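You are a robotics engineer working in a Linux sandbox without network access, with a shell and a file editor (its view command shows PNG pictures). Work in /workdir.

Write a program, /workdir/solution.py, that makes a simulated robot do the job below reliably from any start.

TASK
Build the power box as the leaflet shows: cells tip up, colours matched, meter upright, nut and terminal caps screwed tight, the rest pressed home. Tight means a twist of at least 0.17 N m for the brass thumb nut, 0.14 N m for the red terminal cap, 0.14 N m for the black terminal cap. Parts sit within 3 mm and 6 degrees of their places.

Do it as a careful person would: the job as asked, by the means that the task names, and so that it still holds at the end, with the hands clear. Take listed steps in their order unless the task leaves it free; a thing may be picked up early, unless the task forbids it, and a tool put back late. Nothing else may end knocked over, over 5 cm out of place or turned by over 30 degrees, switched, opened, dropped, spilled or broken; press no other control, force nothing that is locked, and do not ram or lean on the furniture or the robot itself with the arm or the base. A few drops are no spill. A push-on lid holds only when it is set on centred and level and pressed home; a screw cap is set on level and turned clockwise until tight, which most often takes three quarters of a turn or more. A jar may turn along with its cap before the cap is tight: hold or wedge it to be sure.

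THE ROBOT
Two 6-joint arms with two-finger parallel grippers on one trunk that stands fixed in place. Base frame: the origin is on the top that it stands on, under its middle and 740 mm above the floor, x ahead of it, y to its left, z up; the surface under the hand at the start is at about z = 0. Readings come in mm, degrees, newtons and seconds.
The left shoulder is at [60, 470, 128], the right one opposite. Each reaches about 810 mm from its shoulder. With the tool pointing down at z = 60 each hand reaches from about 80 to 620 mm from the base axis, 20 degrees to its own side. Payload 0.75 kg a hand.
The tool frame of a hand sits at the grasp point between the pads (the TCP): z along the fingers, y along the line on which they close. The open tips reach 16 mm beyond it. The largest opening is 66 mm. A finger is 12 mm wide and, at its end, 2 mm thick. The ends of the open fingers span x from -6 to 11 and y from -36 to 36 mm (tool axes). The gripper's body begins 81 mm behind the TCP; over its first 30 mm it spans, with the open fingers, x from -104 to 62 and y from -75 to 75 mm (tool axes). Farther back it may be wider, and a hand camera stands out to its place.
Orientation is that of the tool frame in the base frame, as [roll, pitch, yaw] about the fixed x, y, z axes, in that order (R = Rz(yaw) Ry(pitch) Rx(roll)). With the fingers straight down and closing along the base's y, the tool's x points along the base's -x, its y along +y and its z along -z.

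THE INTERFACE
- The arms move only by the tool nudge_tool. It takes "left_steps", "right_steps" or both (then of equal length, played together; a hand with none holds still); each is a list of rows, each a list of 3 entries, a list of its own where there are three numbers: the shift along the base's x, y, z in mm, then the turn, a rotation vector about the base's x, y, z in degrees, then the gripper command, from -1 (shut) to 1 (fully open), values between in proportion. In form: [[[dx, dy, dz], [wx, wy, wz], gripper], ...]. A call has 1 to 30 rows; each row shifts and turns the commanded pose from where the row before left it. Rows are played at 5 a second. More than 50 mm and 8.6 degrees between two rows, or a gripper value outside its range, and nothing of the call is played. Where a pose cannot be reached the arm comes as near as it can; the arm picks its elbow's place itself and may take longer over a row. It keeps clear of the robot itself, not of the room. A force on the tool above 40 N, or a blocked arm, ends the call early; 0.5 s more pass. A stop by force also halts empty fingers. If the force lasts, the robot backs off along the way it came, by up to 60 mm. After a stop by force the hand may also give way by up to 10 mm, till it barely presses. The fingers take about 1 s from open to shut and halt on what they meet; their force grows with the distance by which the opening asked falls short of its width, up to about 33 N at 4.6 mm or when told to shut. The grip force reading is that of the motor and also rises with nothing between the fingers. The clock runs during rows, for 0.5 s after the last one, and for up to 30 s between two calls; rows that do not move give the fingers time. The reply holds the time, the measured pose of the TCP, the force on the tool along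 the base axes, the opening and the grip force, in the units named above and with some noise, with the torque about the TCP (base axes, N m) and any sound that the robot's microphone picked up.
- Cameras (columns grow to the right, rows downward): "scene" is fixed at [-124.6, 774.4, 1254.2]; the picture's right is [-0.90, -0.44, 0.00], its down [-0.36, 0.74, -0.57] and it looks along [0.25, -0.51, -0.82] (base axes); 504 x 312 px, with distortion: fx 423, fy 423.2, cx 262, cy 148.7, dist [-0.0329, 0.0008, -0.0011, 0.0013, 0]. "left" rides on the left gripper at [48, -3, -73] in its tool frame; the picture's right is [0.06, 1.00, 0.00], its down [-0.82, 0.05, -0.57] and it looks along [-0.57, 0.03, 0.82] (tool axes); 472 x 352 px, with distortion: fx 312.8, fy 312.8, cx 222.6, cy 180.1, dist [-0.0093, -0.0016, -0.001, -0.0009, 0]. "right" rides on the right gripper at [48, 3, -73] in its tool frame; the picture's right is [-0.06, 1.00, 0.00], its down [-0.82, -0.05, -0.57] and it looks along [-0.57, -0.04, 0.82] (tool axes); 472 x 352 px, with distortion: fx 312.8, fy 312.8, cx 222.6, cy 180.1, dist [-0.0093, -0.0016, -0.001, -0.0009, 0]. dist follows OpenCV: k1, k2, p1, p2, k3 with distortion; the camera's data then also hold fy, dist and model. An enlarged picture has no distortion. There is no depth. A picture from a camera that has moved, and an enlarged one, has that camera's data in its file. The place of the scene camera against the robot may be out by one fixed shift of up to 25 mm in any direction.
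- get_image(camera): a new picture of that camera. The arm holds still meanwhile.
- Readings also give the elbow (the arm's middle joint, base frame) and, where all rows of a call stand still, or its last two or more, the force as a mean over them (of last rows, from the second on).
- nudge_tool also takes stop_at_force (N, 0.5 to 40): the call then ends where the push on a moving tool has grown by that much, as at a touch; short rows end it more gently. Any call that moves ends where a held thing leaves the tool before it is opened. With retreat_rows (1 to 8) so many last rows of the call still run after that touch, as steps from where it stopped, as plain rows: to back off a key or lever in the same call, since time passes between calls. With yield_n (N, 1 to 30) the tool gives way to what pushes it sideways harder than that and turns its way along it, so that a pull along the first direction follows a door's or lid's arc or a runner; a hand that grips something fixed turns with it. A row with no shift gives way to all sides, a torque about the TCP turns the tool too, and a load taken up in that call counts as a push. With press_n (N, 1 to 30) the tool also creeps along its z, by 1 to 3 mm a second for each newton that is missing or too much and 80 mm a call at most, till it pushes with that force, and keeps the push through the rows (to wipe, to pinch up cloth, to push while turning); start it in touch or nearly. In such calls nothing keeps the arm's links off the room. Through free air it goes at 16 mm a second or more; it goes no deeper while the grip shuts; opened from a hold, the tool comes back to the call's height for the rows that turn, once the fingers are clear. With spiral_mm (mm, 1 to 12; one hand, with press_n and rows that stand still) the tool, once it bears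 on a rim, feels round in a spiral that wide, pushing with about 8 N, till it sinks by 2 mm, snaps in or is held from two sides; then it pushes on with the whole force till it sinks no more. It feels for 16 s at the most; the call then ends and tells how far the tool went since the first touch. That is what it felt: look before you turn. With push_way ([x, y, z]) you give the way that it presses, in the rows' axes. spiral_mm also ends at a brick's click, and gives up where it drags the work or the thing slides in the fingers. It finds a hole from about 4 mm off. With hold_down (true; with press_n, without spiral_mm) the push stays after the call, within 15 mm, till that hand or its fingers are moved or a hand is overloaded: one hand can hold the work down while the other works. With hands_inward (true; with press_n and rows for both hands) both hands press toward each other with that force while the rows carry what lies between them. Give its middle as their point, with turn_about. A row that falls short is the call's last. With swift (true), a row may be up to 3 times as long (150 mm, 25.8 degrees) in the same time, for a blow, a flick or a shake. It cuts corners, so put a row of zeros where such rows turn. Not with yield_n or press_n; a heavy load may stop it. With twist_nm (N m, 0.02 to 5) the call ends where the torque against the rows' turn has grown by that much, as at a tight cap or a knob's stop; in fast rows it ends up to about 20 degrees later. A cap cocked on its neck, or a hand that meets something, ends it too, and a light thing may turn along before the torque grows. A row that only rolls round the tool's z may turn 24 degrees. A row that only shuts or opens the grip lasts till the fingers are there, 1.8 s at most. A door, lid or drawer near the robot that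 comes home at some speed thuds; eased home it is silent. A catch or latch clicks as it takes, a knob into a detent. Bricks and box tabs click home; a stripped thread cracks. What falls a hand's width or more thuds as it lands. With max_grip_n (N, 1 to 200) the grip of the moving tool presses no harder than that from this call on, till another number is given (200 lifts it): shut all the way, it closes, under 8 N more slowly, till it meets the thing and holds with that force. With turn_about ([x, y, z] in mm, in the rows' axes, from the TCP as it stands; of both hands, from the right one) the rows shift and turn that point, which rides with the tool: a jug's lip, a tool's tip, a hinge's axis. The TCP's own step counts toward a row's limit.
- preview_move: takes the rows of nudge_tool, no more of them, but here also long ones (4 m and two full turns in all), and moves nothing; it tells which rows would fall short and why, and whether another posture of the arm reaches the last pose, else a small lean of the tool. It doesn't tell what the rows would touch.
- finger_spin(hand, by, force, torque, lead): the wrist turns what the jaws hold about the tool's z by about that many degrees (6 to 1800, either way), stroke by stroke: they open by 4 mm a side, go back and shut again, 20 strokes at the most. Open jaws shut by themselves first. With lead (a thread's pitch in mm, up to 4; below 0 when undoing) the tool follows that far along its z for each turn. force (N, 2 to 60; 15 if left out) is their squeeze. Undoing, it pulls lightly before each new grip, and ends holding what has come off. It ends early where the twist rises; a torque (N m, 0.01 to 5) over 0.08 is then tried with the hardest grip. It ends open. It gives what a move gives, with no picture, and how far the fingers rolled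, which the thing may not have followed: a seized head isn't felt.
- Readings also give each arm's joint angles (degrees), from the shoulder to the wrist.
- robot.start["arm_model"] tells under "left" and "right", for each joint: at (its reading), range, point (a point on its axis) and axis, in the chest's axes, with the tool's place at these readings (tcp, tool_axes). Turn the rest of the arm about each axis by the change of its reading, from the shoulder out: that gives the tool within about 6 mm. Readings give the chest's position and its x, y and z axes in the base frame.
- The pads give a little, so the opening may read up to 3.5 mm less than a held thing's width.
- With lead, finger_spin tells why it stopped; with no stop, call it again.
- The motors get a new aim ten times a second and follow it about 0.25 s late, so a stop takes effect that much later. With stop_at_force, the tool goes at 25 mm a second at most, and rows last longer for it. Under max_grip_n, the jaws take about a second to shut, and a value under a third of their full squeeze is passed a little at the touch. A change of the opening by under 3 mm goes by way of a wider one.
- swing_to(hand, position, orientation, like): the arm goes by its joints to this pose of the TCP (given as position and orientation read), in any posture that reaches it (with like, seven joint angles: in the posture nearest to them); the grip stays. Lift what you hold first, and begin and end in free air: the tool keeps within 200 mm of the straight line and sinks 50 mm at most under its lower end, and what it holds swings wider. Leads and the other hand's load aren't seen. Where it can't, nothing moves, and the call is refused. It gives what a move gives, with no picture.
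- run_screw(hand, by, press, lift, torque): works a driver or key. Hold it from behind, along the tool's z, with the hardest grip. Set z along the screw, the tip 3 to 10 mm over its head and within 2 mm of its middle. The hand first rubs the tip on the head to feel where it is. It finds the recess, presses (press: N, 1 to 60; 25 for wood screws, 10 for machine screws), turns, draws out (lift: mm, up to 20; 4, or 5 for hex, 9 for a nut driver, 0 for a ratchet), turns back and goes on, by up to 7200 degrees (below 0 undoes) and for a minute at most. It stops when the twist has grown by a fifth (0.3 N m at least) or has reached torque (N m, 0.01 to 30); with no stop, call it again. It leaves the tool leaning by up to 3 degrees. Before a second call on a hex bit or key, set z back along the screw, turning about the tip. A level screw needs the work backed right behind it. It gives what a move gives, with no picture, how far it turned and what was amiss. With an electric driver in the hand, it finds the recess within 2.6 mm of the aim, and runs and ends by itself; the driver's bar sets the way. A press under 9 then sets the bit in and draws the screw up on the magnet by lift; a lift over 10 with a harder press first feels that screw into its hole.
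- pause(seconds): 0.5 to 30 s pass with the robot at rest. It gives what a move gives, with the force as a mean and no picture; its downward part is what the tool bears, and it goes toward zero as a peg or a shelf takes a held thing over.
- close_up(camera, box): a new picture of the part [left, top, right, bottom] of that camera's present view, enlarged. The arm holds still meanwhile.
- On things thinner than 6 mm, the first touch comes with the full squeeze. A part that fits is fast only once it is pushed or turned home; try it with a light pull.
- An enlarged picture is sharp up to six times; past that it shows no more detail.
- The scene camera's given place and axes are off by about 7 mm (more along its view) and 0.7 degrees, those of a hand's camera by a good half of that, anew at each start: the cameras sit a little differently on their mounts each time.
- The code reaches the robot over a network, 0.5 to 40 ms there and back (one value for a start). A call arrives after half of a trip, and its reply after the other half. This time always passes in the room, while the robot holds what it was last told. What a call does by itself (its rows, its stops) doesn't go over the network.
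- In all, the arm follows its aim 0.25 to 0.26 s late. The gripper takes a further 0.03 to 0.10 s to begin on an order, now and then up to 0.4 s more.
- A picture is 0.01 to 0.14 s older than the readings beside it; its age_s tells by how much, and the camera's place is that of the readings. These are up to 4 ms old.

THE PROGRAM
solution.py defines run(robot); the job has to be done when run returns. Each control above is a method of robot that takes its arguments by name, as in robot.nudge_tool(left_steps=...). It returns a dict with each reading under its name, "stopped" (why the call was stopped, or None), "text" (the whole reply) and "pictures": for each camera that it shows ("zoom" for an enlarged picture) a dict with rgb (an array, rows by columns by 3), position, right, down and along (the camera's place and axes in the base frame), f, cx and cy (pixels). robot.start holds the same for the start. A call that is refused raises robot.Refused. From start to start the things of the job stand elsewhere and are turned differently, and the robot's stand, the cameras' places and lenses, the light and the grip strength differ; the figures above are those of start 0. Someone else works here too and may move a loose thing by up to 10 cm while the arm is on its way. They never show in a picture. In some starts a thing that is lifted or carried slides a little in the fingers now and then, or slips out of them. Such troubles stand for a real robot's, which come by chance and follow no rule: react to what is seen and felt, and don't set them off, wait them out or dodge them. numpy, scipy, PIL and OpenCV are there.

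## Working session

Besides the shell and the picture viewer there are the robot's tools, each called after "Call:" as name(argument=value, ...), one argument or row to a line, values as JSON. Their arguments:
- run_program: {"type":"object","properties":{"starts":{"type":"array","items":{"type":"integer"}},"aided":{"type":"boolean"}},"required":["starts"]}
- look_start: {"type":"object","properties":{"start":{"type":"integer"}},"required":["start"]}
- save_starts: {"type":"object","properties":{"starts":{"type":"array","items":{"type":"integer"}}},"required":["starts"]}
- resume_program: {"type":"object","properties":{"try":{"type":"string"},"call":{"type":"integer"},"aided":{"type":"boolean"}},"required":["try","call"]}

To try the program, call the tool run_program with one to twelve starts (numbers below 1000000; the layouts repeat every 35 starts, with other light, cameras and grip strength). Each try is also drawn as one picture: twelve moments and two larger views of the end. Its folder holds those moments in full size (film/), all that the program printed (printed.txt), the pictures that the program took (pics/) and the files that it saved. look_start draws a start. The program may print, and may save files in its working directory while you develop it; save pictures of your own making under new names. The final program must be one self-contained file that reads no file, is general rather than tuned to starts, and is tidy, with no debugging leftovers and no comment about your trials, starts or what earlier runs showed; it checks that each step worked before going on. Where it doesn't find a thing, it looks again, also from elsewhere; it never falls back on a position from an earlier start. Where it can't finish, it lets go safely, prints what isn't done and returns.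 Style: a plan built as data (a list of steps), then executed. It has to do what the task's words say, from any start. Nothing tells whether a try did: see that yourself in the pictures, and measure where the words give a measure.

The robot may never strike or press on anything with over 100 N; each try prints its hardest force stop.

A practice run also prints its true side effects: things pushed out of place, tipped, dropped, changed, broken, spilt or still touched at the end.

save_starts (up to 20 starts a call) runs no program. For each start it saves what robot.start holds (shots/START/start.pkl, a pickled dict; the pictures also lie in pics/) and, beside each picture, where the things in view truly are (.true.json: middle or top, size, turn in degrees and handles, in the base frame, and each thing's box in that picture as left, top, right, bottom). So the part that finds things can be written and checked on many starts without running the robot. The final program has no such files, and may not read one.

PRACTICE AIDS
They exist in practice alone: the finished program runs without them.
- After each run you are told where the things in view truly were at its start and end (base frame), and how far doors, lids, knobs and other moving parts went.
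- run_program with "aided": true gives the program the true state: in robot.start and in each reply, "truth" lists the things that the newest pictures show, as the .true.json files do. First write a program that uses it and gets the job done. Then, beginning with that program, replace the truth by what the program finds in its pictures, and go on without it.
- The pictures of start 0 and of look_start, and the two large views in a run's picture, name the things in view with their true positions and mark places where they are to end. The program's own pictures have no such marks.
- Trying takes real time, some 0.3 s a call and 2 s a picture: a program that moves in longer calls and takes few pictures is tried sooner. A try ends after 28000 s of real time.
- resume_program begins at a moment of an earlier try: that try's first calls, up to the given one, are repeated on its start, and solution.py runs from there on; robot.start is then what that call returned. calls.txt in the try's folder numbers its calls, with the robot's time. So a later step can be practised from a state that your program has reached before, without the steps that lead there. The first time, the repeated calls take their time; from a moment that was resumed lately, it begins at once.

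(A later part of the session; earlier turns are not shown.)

```bash
cd /workdir && cat src/j_find.py src/k_scout.py
```

```text
# ---------------------------------------------------------------- finding things in pictures

def among(*colours):
    """A table that tells of each paint whether it is one of these."""
    return np.isin(np.arange(UNSEEN + 1), [PAINTS.index(colour) for colour in colours])


def paint_credits():
    """By paint expected (last row: just outside a thing) and paint seen: the credit won and the credit at stake."""
    won, stake = np.eye(UNSEEN + 2, UNSEEN + 1), np.ones((UNSEEN + 2, UNSEEN + 1))
    for expected, seen, credit in ((GREEN, OLIVE, 0.9), (BLACK, WHITE, 0.6), (WHITE, BLACK, 0.4), (WHITE, CARD, 0.5),
                                   (RED, ORANGE, 0.3), (ORANGE, RED, 0.3), (ORANGE, YELLOW, 0.3), (YELLOW, ORANGE, 0.4),
                                   (BLUE, BLACK, 0.6), (GREEN, BLACK, 0.4), (OLIVE, BLACK, 0.4), (CARD, WOOD, 0.3),
                                   (GREEN, CARD, 0.4)):
        won[PAINTS.index(expected), PAINTS.index(seen)] = credit
    stake[:PAINTS.index(BLACK), PAINTS.index(WHITE)] = 0.3  # glints and lettering
    stake[-1] = 0.6 * ~GROUND
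    won[UNSEEN], stake[UNSEEN] = 0.5 * among(*NEUTRAL), 0.5  # bare metal
    stake[:, UNSEEN] = 0
    return won, stake


GROUND = among(WOOD, CARD)
CREDIT, STAKE = paint_credits()
Patch = namedtuple("Patch", "colours pixel area cut")
Match = namedtuple("Match", "T score share")


def white_balance(views):
    """The gains that give the table top, which fills most of the views, its own colour."""
    rgb = np.concatenate([view.smooth[::5, ::5][view.hidden[::5, ::5] == 0] for view in views])
    light, hue = tone(rgb)[:, 0], tone(rgb)[:, 1:]
    wood = (hue > [0.12, 0.26]).all(1) & (light > 4)
    for width in (0.12, 0.07):
        wood = (norm(hue - np.median(hue[wood], 0)) < width) & (light > 4)
    return WOOD / np.median(rgb[wood & (light >= np.percentile(light[wood], 40))], 0)


def square(centre, half, stride=1.0):
    steps = np.arange(-half, half + 1) * stride
    return np.dstack(np.meshgrid(steps, steps)) + centre


def grown(mask, pixels):
    return cv2.dilate(mask.astype(np.uint8), cv2.getStructuringElement(cv2.MORPH_ELLIPSE, (2 * pixels + 1,) * 2)) > 0


class Chart:
    """A view sorted by paint, from which the things that are known get struck."""

    def __init__(self, view, known=()):
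        self.view, self.eye = view, view.camera[:3, 3]
        self.paints = np.where(view.hidden, UNSEEN, paint(view.smooth * view.arm.gains)).astype(np.uint8)
        self.fringe = grown(np.pad(view.hidden[1:-1, 1:-1], 1, constant_values=1), 3)
        for shape, T in known:
            self.strike(shape, T)

    def at(self, pixels):
        return cv2.remap(self.paints, pixels.astype(np.float32), None, cv2.INTER_NEAREST, borderValue=UNSEEN)

    def strike(self, shape, T):
        corners = self.view.project(apply(T, shape.corners))
        (left, top), (right, bottom) = np.clip([corners.min(0) - 9, corners.max(0) + 9], 0, self.view.size).astype(int)
        part = self.paints[top:bottom, left:right]
        if part.size:
            rays = self.view.rays(np.dstack(np.meshgrid(range(left, right, 2), range(top, bottom, 2))) + 0.5)
            depth = render([(shape, T)], self.eye, rays.reshape(-1, 3))[0].reshape(rays.shape[:2])
            covered = np.isfinite(depth) & ((self.eye[2] + depth * rays[..., 2] > 7) | (shape is not TRAY))
            covered = grown(cv2.resize(covered.astype(np.uint8), part.shape[::-1]), int(1.5 + 2 * self.view.scale(T[:3, 3])))
            part[covered & (among(*NEUTRAL)[part] | (shape is not TRAY))] = UNSEEN

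    def patches(self, colours):
        """Each patch of these colours: its middle pixel, its area in square mm, and whether the view cuts it."""
        mask = cv2.erode(among(*colours)[self.paints].astype(np.uint8), np.ones((2, 2)))
        bridge = int(1 + 3 * self.view.scale(self.view.on_level(self.view.size / 2, 20)))
        v, u = np.nonzero(mask)
        owner = cv2.connectedComponents(grown(mask, bridge).astype(np.uint8))[1][v, u] - 1
        counts = np.bincount(owner)
        middles = np.column_stack([np.bincount(owner, u), np.bincount(owner, v)]) / counts[:, None] - 0.5
        return [Patch(colours, pixel, count / self.view.scale(self.view.on_level(pixel, 20)) ** 2, cut > 0.03 * count)
                for pixel, count, cut in zip(middles, counts, np.bincount(owner, self.fringe[v, u]))]

    def match(self, shape, T, reach, patch=None):
        """Slides a body by up to reach mm to where its paints agree best, after laying its marks on a patch.
        Gives the pose, the agreement from 0 to 1, and the share of the body that is in view."""
        view, middle = self.view, apply(T, shape.middle)
        scale, centre = view.scale(middle), view.project(middle)
        stride = max(1.0, shape.radius * scale / 17)
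        half, slack = int(1.2 * shape.radius * scale / stride) + 5, int(reach * scale / stride) + 1
        if not np.all(np.abs(centre - view.size / 2) < view.size / 2 + half * stride / 2):
            return Match(T, 0.0, 0.0)
        grid = square(centre, half, stride)
        depth, colour, _ = render([(shape, T)], self.eye, view.rays(grid.reshape(-1, 2)))
        inside, expected = np.isfinite(depth).reshape(grid.shape[:2]), paint(colour).reshape(grid.shape[:2])
        expected[grown(inside, 5) & ~grown(inside, 1)] = UNSEEN + 1
        marked = among(*patch.colours)[np.minimum(expected, UNSEEN)] if patch else inside
        if not marked.any():
            return Match(T, 0.0, 0.0)
        centre = centre + patch.pixel - grid[marked].mean(0) if patch else centre
        counted = expected != UNSEEN
        seen = np.lib.stride_tricks.sliding_window_view(self.at(square(centre, half + slack, stride)), inside.shape)
        pairs = expected[counted].astype(np.intp) * (UNSEEN + 1) + seen[:, :, counted]
        scores = CREDIT.take(pairs).sum(-1) / (STAKE.take(pairs).sum(-1) + 0.1 * inside.sum())
        row, column = np.unravel_index(scores.argmax(), scores.shape)
        place = view.on_level(centre + (np.array([column, row]) - slack) * stride, middle[2])
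        return Match(shift(*(place - middle)) @ T, 1.1 * scores.max(), np.mean(seen[row, column][inside] != UNSEEN))


def guesses(chart, kind, patch, floors):
    """The poses of a part whose paints best explain a patch, each with what speaks against it beforehand."""
    matches = []
    for (rank, R), floor in itertools.product(enumerate(kind.rests), floors):
        place = chart.view.on_level(patch.pixel, apply(kind.resting(R, 0, 0, floor), kind.shape.middle)[2])
        doubt = 0.03 * rank + 0.02 * floors.index(floor)
        for yaw in range(0, kind.period if abs(R[2, 2]) > 0.5 else 360, 10 if kind.shape.radius > 45 else 15):
            match = chart.match(kind.shape, kind.resting(rz(yaw) @ R, *place[:2], floor), kind.shape.radius / 5, patch)
            matches.append(((rank, floor, yaw // 60), (match.score - 2 * doubt, doubt, kind, match.T)))
    best = dict(sorted(matches, key=lambda entry: entry[1][0]))
    return sorted(best.values(), key=lambda guess: -guess[0])[:6]


def examine(bench, chart, kind, T, others, reach=4.0):
    """Fits a part of this kind near a pose and scores how well its paints and edges agree."""
    view, shape = chart.view, kind.shape
    prior = spread((8 + reach, 8 + reach, 0.7), (3, 3, 12) if bench.uneven(T[:3, 3]) else (1, 1, 12))
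    found = fit([view], shape, T, prior, others, reaches=(10, 6, 3), start=slid(view, shape, T, reach, others)[0], pitch=5)
    if kind.dial and found.score > 0.2:
        T = dialled(view, kind, found.T)
        found = fit([view], shape, T, prior, others, reaches=(5, 3), pitch=5)
    paints = chart.match(shape, found.T, 0)
    DBG.setdefault("alt", []).append((kind.name, found.T, paints.score, found.score, paints.share))  #DBG
    return Match(found.T, 0.4 * paints.score + 0.6 * found.score, paints.share)


def dialled(view, kind, T):
    """The pose of a round part, turned till the marks on its face lie where the view shows them."""
    face = square(0, 14).reshape(-1, 2)
    face = np.column_stack([face, np.full(len(face), kind.shape.high[2])])[norm(face) < 14]
    marks = tone(kind.shape.colours[kind.shape.cast(1e4 * EZ, face - 1e4 * EZ)[1]])[:, 0]
    poses = [T @ pose(rz(turn)) for turn in np.arange(0, kind.period, 3) - kind.period / 2]
    pixels = view.project(np.array([apply(turned, face) for turned in poses]))
    light = np.ma.array(sample(view.tone(0.8)[..., 0], pixels), mask=~view.shows(pixels.reshape(-1, 2)))
    return poses[np.argmax(((light - light.mean(1)[:, None]) * (marks - marks.mean())).mean(1))]


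def identify(bench, chart, kinds, patch, others):
    """The part and pose that best explain a patch; None if there is none."""
    floors = bench.floors(chart.view.on_level(patch.pixel, 20))
    options = sorted(((score - 0.04 * rank, *rest) for kind in kinds
                      for rank, (score, *rest) in enumerate(guesses(chart, kind, patch, [*kind.perches, *floors]))),
                     key=lambda guess: -guess[0])
    things = []
    for score, doubt, kind, T in options[:10]:
        if score > max(0.3, options[0][0] - 0.33):
            found = examine(bench, chart, kind, T, others)
            things.append(Thing(kind, found.T, found.score * (0.45 + 0.55 * found.share) - doubt))
    return max(things, key=lambda thing: thing.score, default=None)


def leads(chart, kinds):
    """The patches that lie on the table and could be parts of these kinds, each with the kinds that suit it."""
    found = []
    for colours in sorted({colours for kind in kinds for colours in kind.marks}, key=lambda colours: colours == NEUTRAL):
        for patch in chart.patches(colours):
            place = chart.view.on_level(patch.pixel, 20)
            suited = [kind for kind in kinds if colours in kind.marks and 0.06 < patch.area / kind.shape.radius ** 2 < 3.5
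                      and (patch.area > 6000 if kind.shape.radius > 100 else not patch.cut)]
            around = chart.at(square(patch.pixel, 6, (20 + patch.area ** 0.5) * chart.view.scale(place) / 6))
            if suited and GROUND[around].sum() > 0.25 * np.sum(around != UNSEEN) and norm(TABLE - place).min() < 150:
                found.append((patch, suited))
    return found


def clash(a, b):
    """Whether two things claim the same place."""
    if (a.shape is TRAY) != (b.shape is TRAY):
        return False
    return any(np.all(np.abs(apply(inv(p.T), q.middle) - p.shape.middle) < p.shape.high - p.shape.middle + 4)
               for p, q in ((a, b), (b, a)))


def spot_base(chart):
    """The base, told by its row of red, blue and yellow sockets; None where it does not show."""
    reds, blues, yellows = ([chart.view.on_level(patch.pixel, 34) for patch in chart.patches([colour]) if 60 < patch.area < 1800]
                            for colour in (RED, BLUE, YELLOW))
    matches = [chart.match(BASE, pose(rz(heading(yellow - red) + turn), blue) @ shift(-27, 27, -34), 10)
               for red, blue, yellow in itertools.product(reds, blues, yellows)
               if 28 < norm(yellow - red) < 58 and norm((red + yellow) / 2 - blue) < 10 for turn in range(-20, 21, 5)]
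    best = max((m for m in matches if m.score > 0.6 and m.share > 0.4), key=lambda m: m.score, default=None)
    return best and best.T


# ---------------------------------------------------------------- looking around

TABLE = np.array([(x, y, 15.0) for x in range(20, 631, 30) for y in range(-740, 561, 30)
                  if 130 < min(math.hypot(x - s[0], y - s[1]) for s in SHOULDER.values()) < 690 and math.hypot(x, y) > 70])
MAP_STEP = 8
MAP = np.moveaxis(np.mgrid[-80:780:MAP_STEP, -900:760:MAP_STEP, :1][..., 0], 0, -1).astype(float)
SMALL = [kind for kind in KINDS.values() if kind.shape.radius < 100]
SURE, LIKELY, PLAUSIBLE = 0.63, 0.5, 0.42


class Scout:
    """Keeps the bench's list of things up to date. Stock tells how many there are of each kind."""

    def __init__(self, bench, stock):
        self.bench, self.arms, self.stock = bench, bench.arms, stock
        self.outlooks = {arm: self.list_outlooks(arm) for arm in self.arms}
        self.seen, self.wood, self.card, self.explained = np.zeros((4, *MAP.shape[:2]), bool)
        self.refuted = []

    @staticmethod
    def list_outlooks(arm):
        """Joint positions to look from, the camera's place at each, and which cells of the table it sees well."""
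        points = itertools.product((120, 240, 360, 480), arm.side * np.arange(0, 661, 110), [0])
        q, cameras = map(np.concatenate, zip(*(arm.gazes(np.array(p), (400, 480), (-15, 5, 20)) for p in points)))
        lens, sees = copy.copy(arm.lens), []
        lens.hidden = grown(lens.hidden, 22)
        for lens.camera in cameras:
            rays = TABLE - lens.camera[:3, 3]
            sees.append(lens.shows(lens.project(TABLE), 25) & (unit(rays)[:, 2] < -0.74) & (TABLE[:, 1] * arm.side > -200))
        return q, cameras[:, :3, 3], np.array(sees)

    def tour(self, cells, stations):
        """Takes the cameras around till the cells have been in view, keeping off the stations that were used before.
        Yields a picture from each place."""
        wanted, least = cells.astype(float), 0.015 * cells.sum()
        while True:
            choices = []
            for arm in (arm for arm in self.arms if not arm.held):
                q, eyes, sees = self.outlooks[arm]
                gain = sees @ wanted * np.all([norm(eyes - eye) > 50 for eye in stations], 0)
                worth = gain / (300 + 250 * arm.parked + np.abs(q - arm.q).max(1))
                choices.append((worth.max(), gain[worth.argmax()], arm, worth.argmax()))
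            _, gain, arm, best = max(choices, key=lambda choice: choice[0])
            if gain <= least:
                return
            q, eye, sees = (column[best] for column in self.outlooks[arm])
            stations.append(eye)
            if self.visit(arm, q):
                wanted[sees] = 0
                yield arm.look()

    def visit(self, arm, q, opening=WIDEST):
        arm.grip = opening
        try:
            self.bench.travel(arm, q, rest=1)
        except Failed:
            return False
        return True

    def calibrate(self):
        """Finds the base and calibrates both arms on it."""
        stations, base = [], None
        for view in itertools.chain(*(self.tour(norm(TABLE - [330, 0, 0]) < reach, stations) for reach in (220, 400, 900))):
            view.arm.gains = white_balance([view])
            base = spot_base(Chart(view))
            if base is not None:
                break
        else:
            raise Failed("the base was not found")
        close, views = [], []
        for arm in sorted(self.arms, key=lambda arm: arm.parked):
            options = arm.gazes(base[:3, 3] + 20 * EZ, (330, 420, 520), (10, 25, 40, 55))[0]
            options, chosen, whole = options[np.abs(options[:, 5]) < 120], [arm.q], []
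            for _ in range(5):
                chosen.append(options[np.argmax(np.min([norm((options - q) * [2, 2, 1, 1, 1, 0.6]) for q in chosen], 0))])
            for q, opening in zip(sorted(chosen[1:], key=lambda q: -q[5] * arm.q[5]), (WIDEST, 30, WIDEST, WIDEST, WIDEST)):
                if not self.visit(arm, q, opening):
                    continue
                if opening < WIDEST:
                    whole.append(arm.look())
                    arm.open(WIDEST)
                whole.append(arm.look())
                arm.gains = white_balance(whole)
                spotted = spot_base(Chart(whole[-1]))
                base = base if spotted is None else spotted
                close.append((arm.look(base[:3, 3] + 30 * EZ, 240), base))
            calibrate_mount(arm, whole)
            views += whole
        base = calibrate_joints(self.arms, [s for s in (sight_base(view, T, True) for view, T in close) if s], base)
        base = calibrate_joints(self.arms, [s for s in (sight_base(view, base, False) for view, _ in close) if s], base)
        LOG("calib", DBG["calib"], PS(base))  #DBG
        self.bench.things = [Thing(KINDS["base"], base)]
        for view in views:
            self.map_ground(view.arm.adopt(view))

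    def map_ground(self, view):
        paints = Chart(view).at(view.project(MAP))
        self.seen |= paints != UNSEEN
        self.wood |= among(WOOD)[paints]
        self.card |= among(CARD)[paints]

    def map_clutter(self):
        """Takes the table's ends for walls, and what else hides the table for heaps as steep as a propped leaflet."""
        bench = self.bench
        known = np.vstack([ROBOT_BODY] + [apply(T, shape.cloud) for shape, T in bench.bodies()])
        self.explained |= cKDTree(known[:, :2]).query(MAP[..., :2], distance_upper_bound=16)[0] < 16
        regions = ndimage.label(ndimage.binary_opening(self.wood))[0]
        table = regions == np.bincount(regions[regions > 0]).argmax()
        bench.low[1], bench.high[0] = min(MAP[table, 1].min(), -570), max(MAP[table, 0].max(), 650)
        beyond = ~ndimage.binary_fill_holes(table | self.explained)
        covered = ~table & ~self.explained & (beyond | ~self.card)
        covered = covered[tuple(ndimage.distance_transform_edt(~self.seen, return_indices=True)[1])]
        covered = ndimage.binary_opening(covered, np.ones((2, 2)))
        height = 2.5 * (MAP[..., 0] - np.maximum.accumulate(np.where(covered, 0, MAP[..., 0])))
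        bench.clutter = (MAP + height[..., None] * EZ)[covered & (height < 290) & ((height < 90) | (MAP[..., 0] > 450)) & (MAP[..., 0] > 0) & (bench.indoors(MAP) > 0)]
        bench.doubtful = MAP[~table]

    def ranked(self, name):
        """The things of a kind that are most likely the real ones."""
        return sorted(self.bench.named(name), key=lambda thing: -thing.score)[:self.stock.get(name, 4)]

    def certain(self):
        return [(thing.shape, thing.T) for thing in self.bench.standing()
                if thing.score >= (SURE if thing.kind in SMALL else PLAUSIBLE) and thing in self.ranked(thing.kind.name)]

    def enter(self, thing):
        """Lists a thing that was seen, unless a better sighting claims its place."""
        if thing:
            thing.score -= 0.08 * sum(other.kind is thing.kind and clash(other, thing) for other in self.refuted)
            rivals = [other for other in self.bench.standing() if clash(other, thing)]
            weight = {other: other.score + (other.kind not in SMALL) for other in [thing, *rivals]}
            if thing.score >= PLAUSIBLE and max(weight, key=weight.get) is thing:
                self.bench.things = [other for other in self.bench.things if other not in rivals] + [thing]

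    def scan(self, view):
        """Lists what a view shows. Small parts are told apart in enlarged pictures."""
        bench, tried = self.bench, []
        self.map_ground(view)
        for kind in (KINDS["hood"], KINDS["tray"]):
            if not any(thing.score > 0.9 for thing in bench.named(kind.name)):
                known = [body for body in self.certain() if body[0] is not kind.shape]
                chart = Chart(view, known)
                for patch, kinds in leads(chart, [kind]):
                    self.enter(identify(bench, chart, kinds, patch, known))

        def fresh(chart):
            for patch, kinds in leads(chart, SMALL):
                place = chart.view.on_level(patch.pixel, 20)
                if chart.at(patch.pixel[None, None])[0, 0] != UNSEEN and not any(
                        colours == patch.colours and norm(place - other) < 12 for colours, other in tried):
                    yield patch, kinds, place

        for _, _, centre in fresh(Chart(view, self.certain())):
            chart = Chart(view.arm.look(centre, 140), self.certain())
            for patch, kinds, place in fresh(chart):
                tried.append((patch.colours, place))
                thing = identify(bench, chart, kinds, patch, self.certain())
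                self.enter(thing)
                if thing and thing.score >= SURE:
                    chart.strike(thing.shape, thing.T)

    def survey(self, names, near=None):
        """Looks around, first near a place if one is given, till all parts of these kinds have been seen."""
        def complete(level):
            return all(sum(thing.score >= level for thing in self.bench.named(name)) >= self.stock[name] for name in names)

        stations, everywhere = [], np.ones(len(TABLE), bool)
        rounds = [] if near is None else [norm(TABLE[:, :2] - near[:2]) < reach for reach in (120, 120, 220)]
        for cells in rounds + [everywhere] * 3:
            for view in self.tour(cells, stations):
                self.scan(view)
                if near is not None and complete(SURE):
                    break
            if complete(LIKELY):
                break
        self.bench.things = [thing for thing in self.bench.things if thing in self.ranked(thing.kind.name) or thing.score >= SURE]
        self.map_clutter()
        LOG("survey", len(stations), ["%s %.2f %d,%d%s" % (t.kind.name, t.score, *t.middle[:2], " lying" * int(t.T[2, 2] < .9)) for t in self.bench.things if t.score < 1])  #DBG

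    def recover(self, thing):
        """Finds a thing again that is not where it was."""
        if thing.shape is BASE or (thing.shape is HOOD and thing.carrier):
            return self.follow_base(thing)
        self.bench.things = [other for other in self.bench.things if other is not thing]
        self.survey([thing.kind.name], thing.middle)

    def follow_base(self, carrier):
        """Finds the base with all that is built onto it, by the edges of the base or of its hood."""
        bench, stations = self.bench, []
        parts = [prism._replace(x=prism.x + x, y=prism.y + y, z0=prism.z0 + z, z1=prism.z1 + z, holes=())
                 for thing in bench.things if thing.carrier is carrier
                 for (x, y, z), prism in itertools.product([thing.own[:3, 3]], thing.shape.prisms[:2])]
        whole = Shape(*carrier.shape.prisms, *parts)
        for reach in (100, 100, 150, 150, 250):
            for view in self.tour(norm(TABLE[:, :2] - carrier.T[:2, 3]) < reach, stations):
                chart = Chart(view)
                T = max((chart.match(whole, carrier.T @ pose(rz(turn)), 130) for turn in range(-48, 49, 6)),
                        key=lambda match: match.score).T
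                close, others = view.arm.look(apply(T, whole.middle), 260), [(Shape(*parts), T)] if parts else []
                T = max((slid(close, carrier.shape, T @ pose(rz(turn)), 15, others) for turn in range(-6, 7, 2)),
                        key=lambda found: found[1])[0]
                found = fit([close], carrier.shape, T, spread((10, 10, 3), (0.3, 0.3, 3)), others, reaches=(8, 5, 3))
                LOG("follow", close.number, found.score, PS(found.T), "was", PS(carrier.T))  #DBG
                if found.score > 0.4:
                    carrier.T = found.T
                    return
        raise Lost(carrier, "was not found again")
```

```bash
cd /workdir && cat src/l_skills.py; cat dev.py; cat lg; cat sub.py
```

```text
# ---------------------------------------------------------------- taking, carrying and laying down

class Handler:
    def __init__(self, bench, scout):
        self.bench, self.scout, self.shunned = bench, scout, []

    def locate(self, arm, thing):
        """Checks a loose part from close by; tells whether it lies about as was thought."""
        bench, others, before = self.bench, self.bench.bodies(thing), thing.T
        chart = Chart(arm.look(thing.middle, 2 * thing.shape.radius + 40), others)
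        found = examine(bench, chart, thing.kind, thing.T, others, 12)
        sightings = [Thing(thing.kind, found.T, found.score + 0.06)]
        if min(found.score, thing.score) < SURE and thing.kind in SMALL:
            sightings += [identify(bench, chart, kinds, patch, others) for patch, kinds in leads(chart, SMALL)]
        best = max((other for other in sightings if other and norm(other.middle - thing.middle) < 35),
                   key=lambda other: other.score, default=Thing(thing.kind, before, 0.0))
        LOG("  locate", thing.kind.name, "view", chart.view.number, found.score, found.share, "known", thing.score, "best", best.kind.name, best.score, change_between(before, best.T, thing.shape.middle))  #DBG
        FIT(chart.view, best.kind, best.T)  #DBG
        if best.kind is not thing.kind or best.score < max(0.38, 1 - thing.score):
            self.scout.refuted.append(thing)
            raise Lost(thing, "is not where it was seen")
        thing.T, thing.score = best.T, max(thing.score, best.score)
        change = change_between(before, thing.T, thing.shape.middle)
        return norm(change[:3]) < 12 and norm(change[3:]) < 12

    def pick(self, thing, leg):
        arm, bench = leg.arm, self.bench
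        arm.grip = min(leg.width + 12, WIDEST)
        bench.travel(arm, arm.joints_for(bench.hover(arm, thing.T @ leg.pick, 40)), rest=1)
        if not self.locate(arm, thing):
            raise Failed(f"the {thing.kind.name} lies otherwise than it was seen")
        goal = thing.T @ leg.pick
        self.shunned.append((arm, goal))
        arm.follow(arm.line(bench.hover(arm, goal, 30)))
        arm.follow(arm.line(shift(z=1) @ goal), pace=0.3)
        arm.settle(goal, 0.9, 1.5, 1.2, (0, 0, 10))
        others = bench.bodies(thing)
        chart = Chart(arm.look(thing.middle, 2 * thing.shape.radius + 6), others)
        found = examine(bench, chart, thing.kind, thing.T, others, 2)
        LOG("  between view", chart.view.number, found.score, found.share, change_between(thing.T, found.T, thing.shape.middle))  #DBG
        FIT(chart.view, thing.kind, found.T)  #DBG
        if found.score < 0.25:
            raise Failed(f"the {thing.kind.name} is not between the fingers")
        thing.T = found.T @ leg.pick @ inv(leg.release)
        arm.open(0)
        LOG("  gripped", arm.opening, "of", leg.width)  #DBG
        if not -4.5 < arm.opening - leg.width < 2:
            arm.open(min(leg.width + 12, WIDEST))
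            raise Failed(f"the fingers missed the {thing.kind.name}")
        self.shunned.pop()
        arm.held, arm.hold, arm.bite = thing, inv(arm.tool) @ thing.T, arm.opening

    def gauge(self, arm):
        """Measures how the part sits in the fingers, in which it may have slid or swivelled."""
        thing, tool, others = arm.held, arm.tool, self.bench.bodies()
        shape, guess = thing.shape, tool @ arm.hold
        view = arm.look(apply(guess, shape.middle), 2 * shape.radius + 14)
        found = fit([view], shape, guess, spread((1, 1, 0.5), (0.5, 0.7, 2), tool), others, reaches=(14, 8, 4))
        starts = sorted((slid(view, shape, about(rot(tool[:3, 1] * turn), apply(tool, 11 * EZ)) @ guess, 10, others)
                         for turn in range(-30, 31, 6)), key=lambda start: -start[1])
        loose = max((fit([view], shape, guess, spread((5, 1, 5), (1.5, 15, 2), tool), others, reaches=(14, 8, 4, 3), start=T)
                     for T, _ in starts[:3]), key=lambda other: other.score)
        LOG("  gauge view", view.number, found.score, found.count, change_between(arm.hold, inv(tool) @ found.T, np.zeros(3)), "loose", loose.score, change_between(arm.hold, inv(tool) @ loose.T, np.zeros(3)))  #DBG
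        T = loose.T if loose.score > 1.15 * found.score + 0.02 else found.T
        if thing.kind.dial:
            T = fit([view], shape, dialled(view, thing.kind, T), spread(0.3, (0.3, 0.3, 3), T), others, reaches=(6, 3)).T
        FIT(view, thing.kind, T)  #DBG
        arm.hold = inv(tool) @ T

    def lift(self, arm, height, pace=0.3):
        arm.follow(arm.line(shift(z=height) @ arm.tool), pace)

    def put(self, arm, target):
        """Lays the held part down on the table."""
        thing, bench = arm.held, self.bench
        bench.travel(arm, arm.joints_for(bench.hover(arm, target @ inv(arm.hold), 25)), 1, arm.line(shift(z=25) @ arm.tool))
        self.gauge(arm)
        goal, point = target @ inv(arm.hold), apply(arm.hold, thing.shape.middle)
        arm.follow(arm.line(shift(z=5) @ goal), pace=0.3)
        arm.settle(goal, 5, 2, 0.6, point, sinking=True)
        arm.sink(arm.tool[2, 3] - goal[2, 3] + 2)
        thing.T = pose(target[:3, :3], [*(arm.tool @ arm.hold)[:2, 3], target[2, 3]])
        LOG("  put", PS(arm.tool @ arm.hold), PS(target))  #DBG
        arm.release(12)
        self.lift(arm, 40, 0.4)

    def lay_aside(self, arm):
        """Lays the held part down where its present hold allows it."""
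        thing, choices, cloud = arm.held, [], self.bench.cloud()
        rests = {R.tobytes(): R for R in thing.kind.rests if R is not OVERTURNED}.values()
        for (place, room), R, yaw, spin in itertools.product(free_places(self.bench, thing), rests, range(0, 360, 30),
                                                             range(0, 360, 30 if thing.kind.round else thing.kind.period)):
            target = thing.kind.resting(rz(yaw) @ R, *place) @ pose(rz(spin))
            tool = target @ inv(arm.hold)
            q = arm.joints_for(tool)
            if leeway(q) > 5 and lowest_point(tool) > 0 and abs(tool[2, 1]) < 0.3 and tool[2, 2] < -0.4:
                fallen = not any(R is stand for stand in thing.kind.stands)
                choices.append((angle(tool[:3, 2], -EZ) + 40 * fallen + 900 / room + np.abs(q - arm.q).max() / 10, target))
        for _, target in sorted(choices, key=lambda choice: choice[0]):
            if self.bench.room(cloud, target @ inv(arm.hold), arm.opening + 12) > 5:
                return self.put(arm, target)
        raise Failed(f"there is no place to lay the {thing.kind.name} down")

    def fetch(self, step, site):
        """Gets a part into a hand that can bring it to its place, changing the grip on the table if need be."""
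        for _ in range(6):
            loose = [thing for thing in self.scout.ranked(step.part) if thing.carrier is None]
            if not loose:
                self.bench.things = [thing for thing in self.bench.things if thing.carrier or thing.kind not in SMALL]
                self.scout.survey(self.scout.stock)
                raise Failed(f"no {step.part} was found")
            thing = min(loose, key=lambda thing: (thing is not self.latest, thing.T[2, 2] < 0.9, -self.bench.elbow_room(thing)))
            leg = next_leg(self.bench, thing, site.frame, self.shunned)
            if thing.shape is HOOD and leg.last:
                site.preview(leg.arm, site.frame @ leg.release)
            self.latest = thing
            self.pick(thing, leg)
            if leg.last:
                return leg.arm
            self.put(leg.arm, leg.target)
        raise Failed(f"no good hold of the {step.part} was got")


# ---------------------------------------------------------------- fitting a part into its place

class Site:
    """The place of one part in the box. Heights count from where the part is home."""

    def __init__(self, handler, step):
        self.handler, self.bench, self.step = handler, handler.bench, step
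        self.carrier, self.kind, self.thing = self.bench.named(step.onto)[0], KINDS[step.part], None

    @property
    def frame(self):
        return self.carrier.T @ shift(*self.step.place)

    def offset(self, arm):
        return inv(self.frame) @ arm.tool @ arm.hold

    def tool(self, arm, height):
        return self.frame @ shift(z=height) @ inv(arm.hold)

    def sight(self, arm):
        """Measures where the base or the hood is, as this hand's camera has it."""
        view, carrier = arm.look(), self.carrier
        others = self.bench.bodies(carrier) + ([(arm.held.shape, arm.tool @ arm.hold)] if arm.held else [])
        found = fit([view], carrier.shape, carrier.T, spread((3, 3, 1), (0.3, 0.3, 1.5)), others)
        if found.score < 0.45:
            start = max((slid(view, carrier.shape, carrier.T @ pose(rz(turn)), 12, others) for turn in (-4, -2, 0, 2, 4)),
                        key=lambda start: start[1])[0]
            again = fit([view], carrier.shape, carrier.T, spread((10, 10, 1), (0.3, 0.3, 4)), others, start=start)
            found = max(found, again, key=lambda found: found.score)
        LOG("  sight view", view.number, found.score, found.count, change_between(carrier.T, found.T, self.step.place), PS(found.T))  #DBG
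        FIT(view, carrier.kind, found.T)  #DBG
        if found.count > 40:
            if found.score < 0.3:
                raise Lost(carrier, "has been moved")
            carrier.T = found.T

    def come_over(self, arm, tool, first=()):
        """Goes to a tool pose over the box, making sure from a safe height that the box is still there."""
        q = arm.joints_for(tool)
        for high in raised(arm, q, apply(self.carrier.T, self.carrier.shape.high)[2] + 12)[-1:]:
            self.bench.travel(arm, high, 1, first)
            before, first = self.carrier.T, ()
            self.sight(arm)
            q = arm.joints_for(self.carrier.T @ inv(before) @ tool)
        self.bench.travel(arm, q, 1, first)
        self.sight(arm)

    def preview(self, arm, tool):
        """Measures the base with the empty hand from where the hand will be when its load hides the base."""
        self.come_over(arm, shift(z=25) @ tool)

    def insert(self, arm):
        step, bench = self.step, self.bench
        if leeway(arm.joints_for(self.tool(arm, 0))) < -6:
            raise Failed(f"the {step.part} cannot be brought to its place as it is held")
        self.come_over(arm, bench.hover(arm, self.tool(arm, step.depth), 25), arm.line(shift(z=25) @ arm.tool))
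        self.handler.gauge(arm)
        if bench.room(bench.cloud(), self.tool(arm, max(0, step.depth - 6)), arm.opening) < -3:
            raise Failed(f"the fingers have no room as the {step.part} is held")
        arm.follow(arm.line(self.tool(arm, self.offset(arm)[2, 3] - 4)))
        arm.heard.clear()
        for _ in range(4):
            arm.follow(arm.line(self.tool(arm, step.depth + 5)), pace=0.3)
            self.handler.gauge(arm)
            self.sight(arm)
            if self.enter(arm):
                break
        else:
            raise Failed(f"the {step.part} did not go in")
        self.thing = arm.held
        self.thing.own, self.thing.carrier, self.thing.score = shift(*step.place), self.carrier, 1.0
        arm.release(4)

    def enter(self, arm):
        """Feels the held part into its place and presses it home; tells whether it went in."""
        step, point = self.step, arm.hold[:3, 3]

        def height():
            return self.offset(arm)[2, 3]

        arm.settle(self.tool(arm, step.depth), 0.6, 1, 1.2, point, sinking=True, tries=5)
        LOG("  over", PS(self.offset(arm)))  #DBG
        WITNESS(self, arm, "over")  #DBG
        arm.sink(height() - step.depth + 3)
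        arm.push(5, point)
        LOG("  SUNK", step.part, step.depth - height(), PS(self.offset(arm)))  #DBG
        spirals = 0
        for force in (3, 3, 3, 6, 6, 10, 14):
            before = height()
            if "snap" in " ".join(arm.heard) or (step.twist and before < step.depth - 3) or (not step.snaps and before < 2.5 and force > 3):
                break
            arm.push(force, point, self.tool(arm, max(0, before - 6)) if 3 < before < step.depth - 2.5 else None)
            LOG("  pushed", force, PS(self.offset(arm)))  #DBG
            if height() > max(before - 1, 5) and not (step.twist and height() < step.depth - 3):
                if spirals == 1 + (height() < step.depth - 2.5):
                    break
                spirals += 1
                arm.send([arm.q])
                arm.send(rest=10, press_n=8, spiral_mm=4, push_way=[0, 0, -1])
                LOG("  spiralled", PS(self.offset(arm)))  #DBG
                arm.aim = arm.q + arm.sag(arm.q)
        arm.send([arm.q])
        self.handler.gauge(arm)
        self.sight(arm)
        LOG("  entered", PS(self.offset(arm)), arm.heard)  #DBG
        WITNESS(self, arm, "in")  #DBG
        return "snap" in " ".join(arm.heard) or (height() < step.depth - 3 and norm(self.offset(arm)[:2, 3]) < 5)

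    def inspect(self, arm):
        """The pose of the fitted part, counted from home."""
        self.sight(arm)
        shape, others = self.kind.shape, self.bench.bodies(self.thing)
        view = arm.look(self.thing.middle, 2 * shape.radius + 25)
        found = max((fit([view], shape, self.frame @ shift(z=height), spread((0.7, 0.7, 3), 4), others, reaches=(12, 7, 4), ground=None)
                     for height in np.arange(0, self.step.depth + 1, 3)), key=lambda found: found.score)
        T = found.T
        if self.kind.dial:
            T = fit([view], shape, dialled(view, self.kind, T), spread(0.3, (0.3, 0.3, 3), T), others, reaches=(6, 3)).T
        LOG("  INSPECT", self.step.part, "view", view.number, found.score, found.count, PS(inv(self.frame) @ T), arm.heard)  #DBG
        FIT(view, self.kind, T)  #DBG
        WITNESS(self, arm, "after")  #DBG
        return inv(self.frame) @ T

    def press(self, arm, force=10):
        """Presses on the part's top with the shut fingers."""
        top = apply(self.frame, self.kind.shape.high[2] * EZ)
        tip = TIP_CORNERS[np.argmin(TIP_CORNERS @ arm.tool[2, :3])] * [0.6, 1, 1]
        tool = pose(arm.tool[:3, :3], top - arm.tool[:3, :3] @ tip)
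        arm.open(0)
        arm.follow(arm.line(shift(z=8) @ tool), pace=0.4)
        arm.settle(tool, 1.5, 2, 3, tip, sinking=True)
        arm.sink(arm.tool[2, 3] - tool[2, 3] + 1)
        arm.push(force / 2, tip)
        arm.push(force, tip)
        LOG("  pressed", apply(arm.tool, tip) - top, arm.heard)  #DBG
        arm.send([arm.q])
        self.handler.lift(arm, 35)

    def screw(self, arm, height):
        """Turns a nut or cap down its thread, stroke by stroke, till it is tight."""
        grip = self.kind.grips[0]

        def square(arm, above, roll):
            q = arm.joints_for(pose(DOWN, apply(self.frame, grip.point + EZ * (height + above + TIP - 5.5))))
            return np.append(q[:5], roll)

        arm = max(self.bench.arms, key=lambda other: leeway(square(other, 0, 0)) + 8 * (other is arm))
        arm.grip = grip.width + 9
        self.come_over(arm, arm.tool_at(square(arm, 25, -160)))
        arm.follow([square(arm, 1, -160)], pace=0.3)
        for stroke in range(10):
            arm.settle(arm.tool_at(square(arm, 0, arm.q[5])), 0.9, 1.2, 0.9, (0, 0, 10), tries=4)
            arm.open(0)
            arm.push(1.5, 10 * EZ, rows=1)
            start = arm.q[5]
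            free = arm.roll(163 - start, twist_nm=0.06)
            height = max(0.0, height - (arm.q[5] - start) / 360)
            LOG("  stroke", stroke, arm.q[5] - start, "lag", arm.aim - arm.q, "Mz", arm.twist, "h", height, apply(inv(self.frame), arm.tool[:3, 3]))  #DBG
            if not free or arm.twist > 0.13:
                TRUTH(arm, self.thing, self.carrier, self.step.place)  #DBG
                break
            arm.open(grip.width + 7)
            arm.roll(-163 - arm.q[5])
            self.sight(arm)
        arm.open(grip.width + 7)
        arm.roll(-100 - arm.q[5])
        self.sight(arm)
        arm.settle(arm.tool_at(square(arm, 0, arm.q[5])), 0.9, 1.2, 0.9, (0, 0, 10), tries=4)
        arm.open(0)
        arm.push(3, 10 * EZ, rows=1)
        twists = []
        for _ in range(16):
            arm.roll(8)
            twists.append((arm.twist, np.radians(arm.aim[5] - arm.q[5]) * STIFFNESS[5]))
            if np.mean(twists[-2:]) > 0.36:
                break
        LOG("  TWISTS", np.array(twists).T, arm.heard)  #DBG
        arm.send([arm.q])
        arm.open(grip.width + 7)
        self.handler.lift(arm, 40)
        return arm

    def complete(self, arm):
        self.handler.lift(arm, 45)
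        if self.kind.shape is HOOD:
            self.press(arm)
            WITNESS(self, arm, "after")  #DBG
            return
        offset = self.inspect(arm)
        if self.step.twist:
            self.inspect(self.screw(arm, offset[2, 3]))
        elif offset[2, 3] > 2 or (self.step.snaps and "snap" not in " ".join(arm.heard)):
            self.press(arm)
            self.inspect(arm)


class Builder:
    def __init__(self, robot):
        self.arms = [Arm(robot, hand) for hand in HANDS]
        self.bench = Bench(self.arms)
        self.scout = Scout(self.bench, Counter([step.part for step in PLAN] + ["base", "tray"]))
        self.handler = Handler(self.bench, self.scout)
        self.handler.latest = None

    def prepare(self):
        for arm in self.arms:
            arm.follow([arm.home])
            arm.parked = True
        self.scout.calibrate()
        self.scout.survey(self.scout.stock)

    def recover(self, trouble):
        for arm in self.arms:
            if not arm.parked and lowest_point(arm.tool, arm.load) < 150:
                self.handler.lift(arm, 35)
        if isinstance(trouble, Lost):
            self.scout.recover(trouble.thing)
        else:
            for arm in self.arms:
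                if arm.held:
                    self.handler.lay_aside(arm)

    def carry_out(self, step):
        site, trouble = Site(self.handler, step), None
        self.handler.shunned.clear()
        for _ in range(6):
            try:
                if trouble:
                    self.recover(trouble)
                if site.thing is None:
                    arm = next((arm for arm in self.arms if arm.held), None) or self.handler.fetch(step, site)
                    site.insert(arm)
                return site.complete(arm)
            except Failed as error:
                trouble = error
                LOG("TROUBLE", error)  #DBG
        raise trouble


import pickle,time,json,glob,os,sys
from PIL import Image
from plot import panel,grid
for f in ['head','x_debug']+sorted(os.path.basename(p)[:-3] for p in glob.glob('/workdir/src/[a-m]_*.py')):
    exec(compile(open(f'/workdir/src/{f}.py').read(),f'src/{f}.py','exec'))
DBG['quiet']=True
def load_views(run,tags=None):
    out=[];f=open(f'/workdir/runs/{run}/views.pkl','rb');n=-1
    while True:
        try: d=pickle.load(f)
        except EOFError: return out
        n+=1
        if tags and not (d['tag'] in tags if not callable(tags) else tags(d,n)): continue
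        d['rgb']=cv2.imdecode(d['png'],1);v=View(d);v.number=n
        for k in('q','opening','hand','errors','given','call','tag'): setattr(v,k,d[k])
        v.arm=arm_of(v);v.arm.adopt(v);out.append(v)
def arm_of(v):
    a=Arm.__new__(Arm);a.hand=v.hand;a.errors=v.errors.copy();a.given_mount=v.given;a.q=v.q;a.opening=v.opening;a.side=1 if v.hand=='left' else -1;a.held=a.hold=None;a.grip=66;return a
def truth(n):
    seen={}
    for c in ['scene','left','right']:
        for t in json.load(open(f'/workdir/shots/{n if os.path.exists(f"/workdir/shots/{n}") else n%35}/pics/000_{c}.true.json'))['things']: seen[(t['name'],tuple(t['centre']))]=t
    return list(seen.values())
def sheet(ims,cols,out='/tmp/a.png',w=None):
    h=max(i.shape[0] for i in ims);ww=max(i.shape[1] for i in ims)
    M=np.zeros((h*((len(ims)+cols-1)//cols),ww*cols,3),np.uint8)
    for k,i in enumerate(ims): M[h*(k//cols):h*(k//cols)+i.shape[0],ww*(k%cols):ww*(k%cols)+i.shape[1]]=i
    if w: M=cv2.resize(M,None,fx=w/M.shape[1],fy=w/M.shape[1],interpolation=cv2.INTER_AREA)
    Image.fromarray(M).save(out)
def draw(view,shape,T,img=None,k=1,others=(),text=None,gamma=.7):
    if img is None: img=cv2.resize((255*(view.rgb/255.)**gamma).astype(np.uint8),None,fx=k,fy=k)
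    if text: cv2.putText(img,text,(3,14),0,.5,(255,255,0),1,cv2.LINE_AA)
    if shape is None: return img
    o=outline_of(view,shape,T,others,pitch=5)
    if len(o.points)==0: return img
    for p,s in zip((o.pixels(T)[0]+.5)*k-.5,o.signed):
        cv2.circle(img,(int(p[0]*16),int(p[1]*16)),10,(0,255,255) if s else (255,0,255),-1,cv2.LINE_AA,4)
    return img
S11=[0,1,2,3,4,7,10,14,20,27,29,30]
def bundle(build,par,free,obs,iters=8,reach=(8,6,4,4,3,3,3,3),sig=3.,priors=None):
    """obs: list of [views,T]"""
    par=dict(par);p0=dict(par);T0=[o[1].copy() for o in obs]
    for it in range(iters):
        rc=reach[min(it,len(reach)-1)]
        sh=build(**par);n=len(free);N=n+6*len(obs)
        shs=[build(**{**par,k:par[k]+1e-4}) for k in free]
        H=np.zeros((N,N));g=np.zeros(N);sc=[]
        for i,ob in enumerate(obs):
            vs,T=ob
            for v in vs:
                o=outline_of(v,sh,T,pitch=5)
                if len(o.points)<5: continue
                eye=apply(inv(T),v.camera[:3,3]);sp=1.5 ** round(math.log(max(5/v.scale(apply(T,sh.middle)),0.7),1.5))
                allp=sh.edges(eye,sp)[1]
                from scipy.spatial import cKDTree
                idx=cKDTree(allp).query(o.points)[1]
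                at,nrm,place,worth=o.seek(T,rc);w=max(.8,rc*.35)
                share=worth*np.exp(-.5*(place/w)**2);share*=(o.weight/(share.sum(1)+.25))[:,None]/w**2
                J=np.zeros((len(at),N))
                J[:,n+6*i:n+6*i+6]=edge_slopes(v,apply(T,o.points),nrm,apply(T,sh.middle))
                for j,s2 in enumerate(shs):
                    e=s2.edges(eye,sp)[1]
                    if len(e)==len(allp): J[:,j]=np.sum((v.project(apply(T,e[idx]))-at)*nrm,1)/1e-4
                J[np.abs(J)>500]=0
                H+=J.T@(J*share.sum(1)[:,None]);g+=J.T@np.sum(share*place,1)
                sc.append(o.weight@np.max(worth*np.exp(-.5*(place/1.3)**2),1)/o.weight.sum())
            P=spread(30,10) if priors is None else priors
            s_=slice(n+6*i,n+6*i+6);H[s_,s_]+=P;g[s_]+=P@change_between(T,T0[i],sh.middle)
        for j,k in enumerate(free): H[j,j]+=1/sig**2;g[j]+=(p0[k]-par[k])/sig**2
        d=np.linalg.solve(H,g)
        for j,k in enumerate(free): par[k]+=d[j]
        for i,ob in enumerate(obs): ob[1]=moved(ob[1],sh.middle,d[n+6*i:n+6*i+6])
    sd=np.sqrt(np.diag(np.linalg.inv(H)))
    print('score %.2f'%np.mean(sc),' '.join(f'{k}={par[k]:.1f}' for j,k in enumerate(free)))
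    return par
def defaults(f):
    import inspect
    return {k:v.default for k,v in inspect.signature(f).parameters.items()}
def fits(run): return {(n,k):T for n,k,T in each(f'/workdir/runs/{run}/fits.pkl')}
def show(run,numbers,cols=3,k=1,w=None,ret=False,overlay=True):
    F=fits(run) if os.path.exists(f'/workdir/runs/{run}/fits.pkl') else {};ims=[]
    for v in load_views(run,lambda d,n:n in numbers):
        im=draw(v,None,None,k=k,text=f'{run[4:]} #{v.number} {v.tag}')
        for (n,name),T in F.items():
            if n==v.number and overlay: draw(v,KINDS[name].shape,T,im,k=k)
        ims.append(im)
    if ret: return ims
    sheet(ims,cols,w=w)
def flat(v,T,z,half=20,k=10,gridstep=5):
    g=np.arange(-half*k,half*k)/k;X,Y=np.meshgrid(g,-g)
    im=sample((255*(v.rgb/255.)**.7).astype(np.uint8),v.project(apply(T,np.dstack([X,Y,X*0+z]))))
    for a in range(0,2*half*k,gridstep*k):
        for b in range(0,2*half*k,gridstep*k): cv2.circle(im,(a,b),2 if a==b==half*k else 1,(255,0,255),-1)
    return im
exec(open('/workdir/src/x_truth.py').read())
S14=[0,1,3,4,5,6,8,9,10,11]
def scene_data(run):
    """calibrated full views of the untouched table, and the true things"""
    s=int(run.split('start')[1])
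    if run.startswith('011'):
        V=[v for v in load_views(run,['survey','finger']) if v.f<400];E=dict(zip(HANDS,pickle.load(open('cal11.pkl','rb'))[s][0]))
    else:
        A=load_views(run);E={v.hand:v.errors for v in A if np.abs(v.errors).max()>0};V=[v for v in A[:28] if v.f<400 and v.hand in E]
    for v in V: v.arm.errors=E[v.hand].copy();v.arm.adopt(v)
    for h in HANDS:
        W=[v for v in V if v.hand==h];g=W and white_balance(W)
        for v in W: v.arm.gains=g
    T=[t for t in map(thing_from_truth,truth(s)) if t];b=T[0]
    d=[v.on_level(v.project(apply(S,b.shape.middle)),b.middle[2])-b.middle for v in V for S,sc in [slid(v,b.shape,b.T,14)] if sc>.35]
    f=fit(V,b.shape,shift(*np.median(d,0))@b.T,spread((5,5,.1),(.1,.1,.1)),reaches=(4,3));d=f.T[:3,3]-b.T[:3,3]
    for t in T: t.T=shift(*d)@t.T
    return V,T
RUNS=[f'011_start{s}' for s in S11]
def tiles(s):
    V=load_views(f'011_start{s}',['tile']);E=dict(zip(HANDS,pickle.load(open('cal11.pkl','rb'))[s][0]))
    for v in V: v.arm.errors=E[v.hand].copy();v.arm.adopt(v)
    return V
S19=[37,38,40,42,43,47,48,55,56,61,63,64]
def survey_data(s,run='019'):
    base,G=pickle.load(open(f'runs/{run}_start{s}/base.pkl','rb'));out=[]
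    for v in load_views(f'{run}_start{s}'):
        v.arm.gains=G[v.hand]
        if not np.abs(v.errors[:6]).max(): continue
        if v.f<320: out.append((v,[]))
        else: out[-1][1].append(v)
    T=[t for t in map(thing_from_truth,truth(s)) if t];d=base[:3,3]-T[0].T[:3,3]
    for t in T: t.T=shift(*d)@t.T
    return base,out,T
#!/bin/bash
# lg run [from-pattern] [to-pattern]: log without settle noise; Q=1 drops the calls that hold no news
sed -E 's/ +(left|right) joints allow[^]]*\]//g; s/> nudge_ \{.(l|r)(eft|ight)_steps.: /> \1{/; s/ \/? ?stops so far.*//; s/ +/ /g' /workdir/runs/$1/log.txt | sed -n "/${2:-calib}/,/${3:-NEVER}/{p;/${3:-NEVER}/q}" | awk '/ settle /{s=1;next} s&&/ > /&&!/STOP|heard/{s=0;next} {s=0;print}' | grep -v -E "${X:-witness}" | awk -v q=${Q:-0} '!(q&&/ > /&&!/STOP|heard/)' | cut -c1-${W:-200}
def sub(p,a,b,n=1):
    p='/workdir/src/'+p+'.py';s=open(p).read();assert a in s,(p,a);open(p,'w').write(s.replace(a,b) if n==0 else s.replace(a,b,n))
def cut(p,a,b,new):
    p='/workdir/src/'+p+'.py';s=open(p).read();i=s.index(a);j=s.index(b,i+1) if b else len(s);open(p,'w').write(s[:i]+new+s[j:])
```

```bash
cd /workdir && for r in 013 014 019 021; do for d in runs/${r}_start*; do echo $d $(wc -l < $d/calls.txt) $(stat -c %W $d/log.txt) $(stat -c %Y $d/log.txt) $(( $(stat -c %Y $d/log.txt) - $(stat -c %W $d/log.txt) )) $(tail -1 $d/calls.txt | cut -c1-60); done; done; ls runs/021_start1; df -h /workdir | tail -1; du -sh runs
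```

```text
runs/013_start1 229 1797978629 1797978943 314 229 225.1 s close_up
runs/013_start9 255 1797978631 1797978992 361 255 243.2 s close_up
runs/014_start0 146 1797979250 1797979418 168 146 169.7 s nudge_tool
runs/014_start1 240 1797979196 1797979553 357 240 308.8 s close_up
runs/014_start10 232 1797979219 1797979495 276 232 243.5 s close_up
runs/014_start11 94 1797979192 1797979344 152 94 118.3 s nudge_tool
runs/014_start3 221 1797979222 1797979502 280 221 257.6 s close_up
runs/014_start4 246 1797979253 1797979551 298 246 285.6 s close_up
runs/014_start5 127 1797979225 1797979371 146 127 136.8 s nudge_tool
runs/014_start6 126 1797979218 1797979368 150 126 133.7 s nudge_tool
runs/014_start8 214 1797979190 1797979451 261 214 217.9 s close_up
runs/014_start9 238 1797979195 1797979661 466 238 467.1 s close_up
runs/019_start37 155 1797981597 1797981882 285 155 90.1 s close_up
runs/019_start38 154 1797981561 1797981848 287 154 90.2 s close_up
runs/019_start40 175 1797981602 1797981902 300 175 89.9 s close_up
runs/019_start42 168 1797981565 1797981859 294 168 88.0 s close_up
runs/019_start43 159 1797981642 1797981918 276 159 92.7 s close_up
runs/019_start47 172 1797981568 1797981872 304 172 89.0 s close_up
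runs/019_start48 166 1797981644 1797981918 274 166 90.2 s close_up
runs/019_start55 189 1797981639 1797981929 290 189 82.4 s close_up
runs/019_start56 182 1797981566 1797981881 315 182 97.5 s close_up
runs/019_start61 149 1797981646 1797981906 260 149 84.5 s close_up
runs/019_start63 172 1797981606 1797981906 300 172 98.7 s close_up
runs/019_start64 173 1797981600 1797981890 290 173 86.3 s close_up
runs/021_start1 2027 1797983441 1797986353 2912 2027 1847.4 s nudge_tool
runs/021_start3 1112 1797983440 1797985367 1927 1112 1122.8 s nudge_tool
calls.txt
film
film.png
fits.pkl
log.txt
pics
printed.txt
solution.py
states.pkl
views.pkl
/dev/vda        252G  4.6G   77G   6% /
3.1G	runs
```

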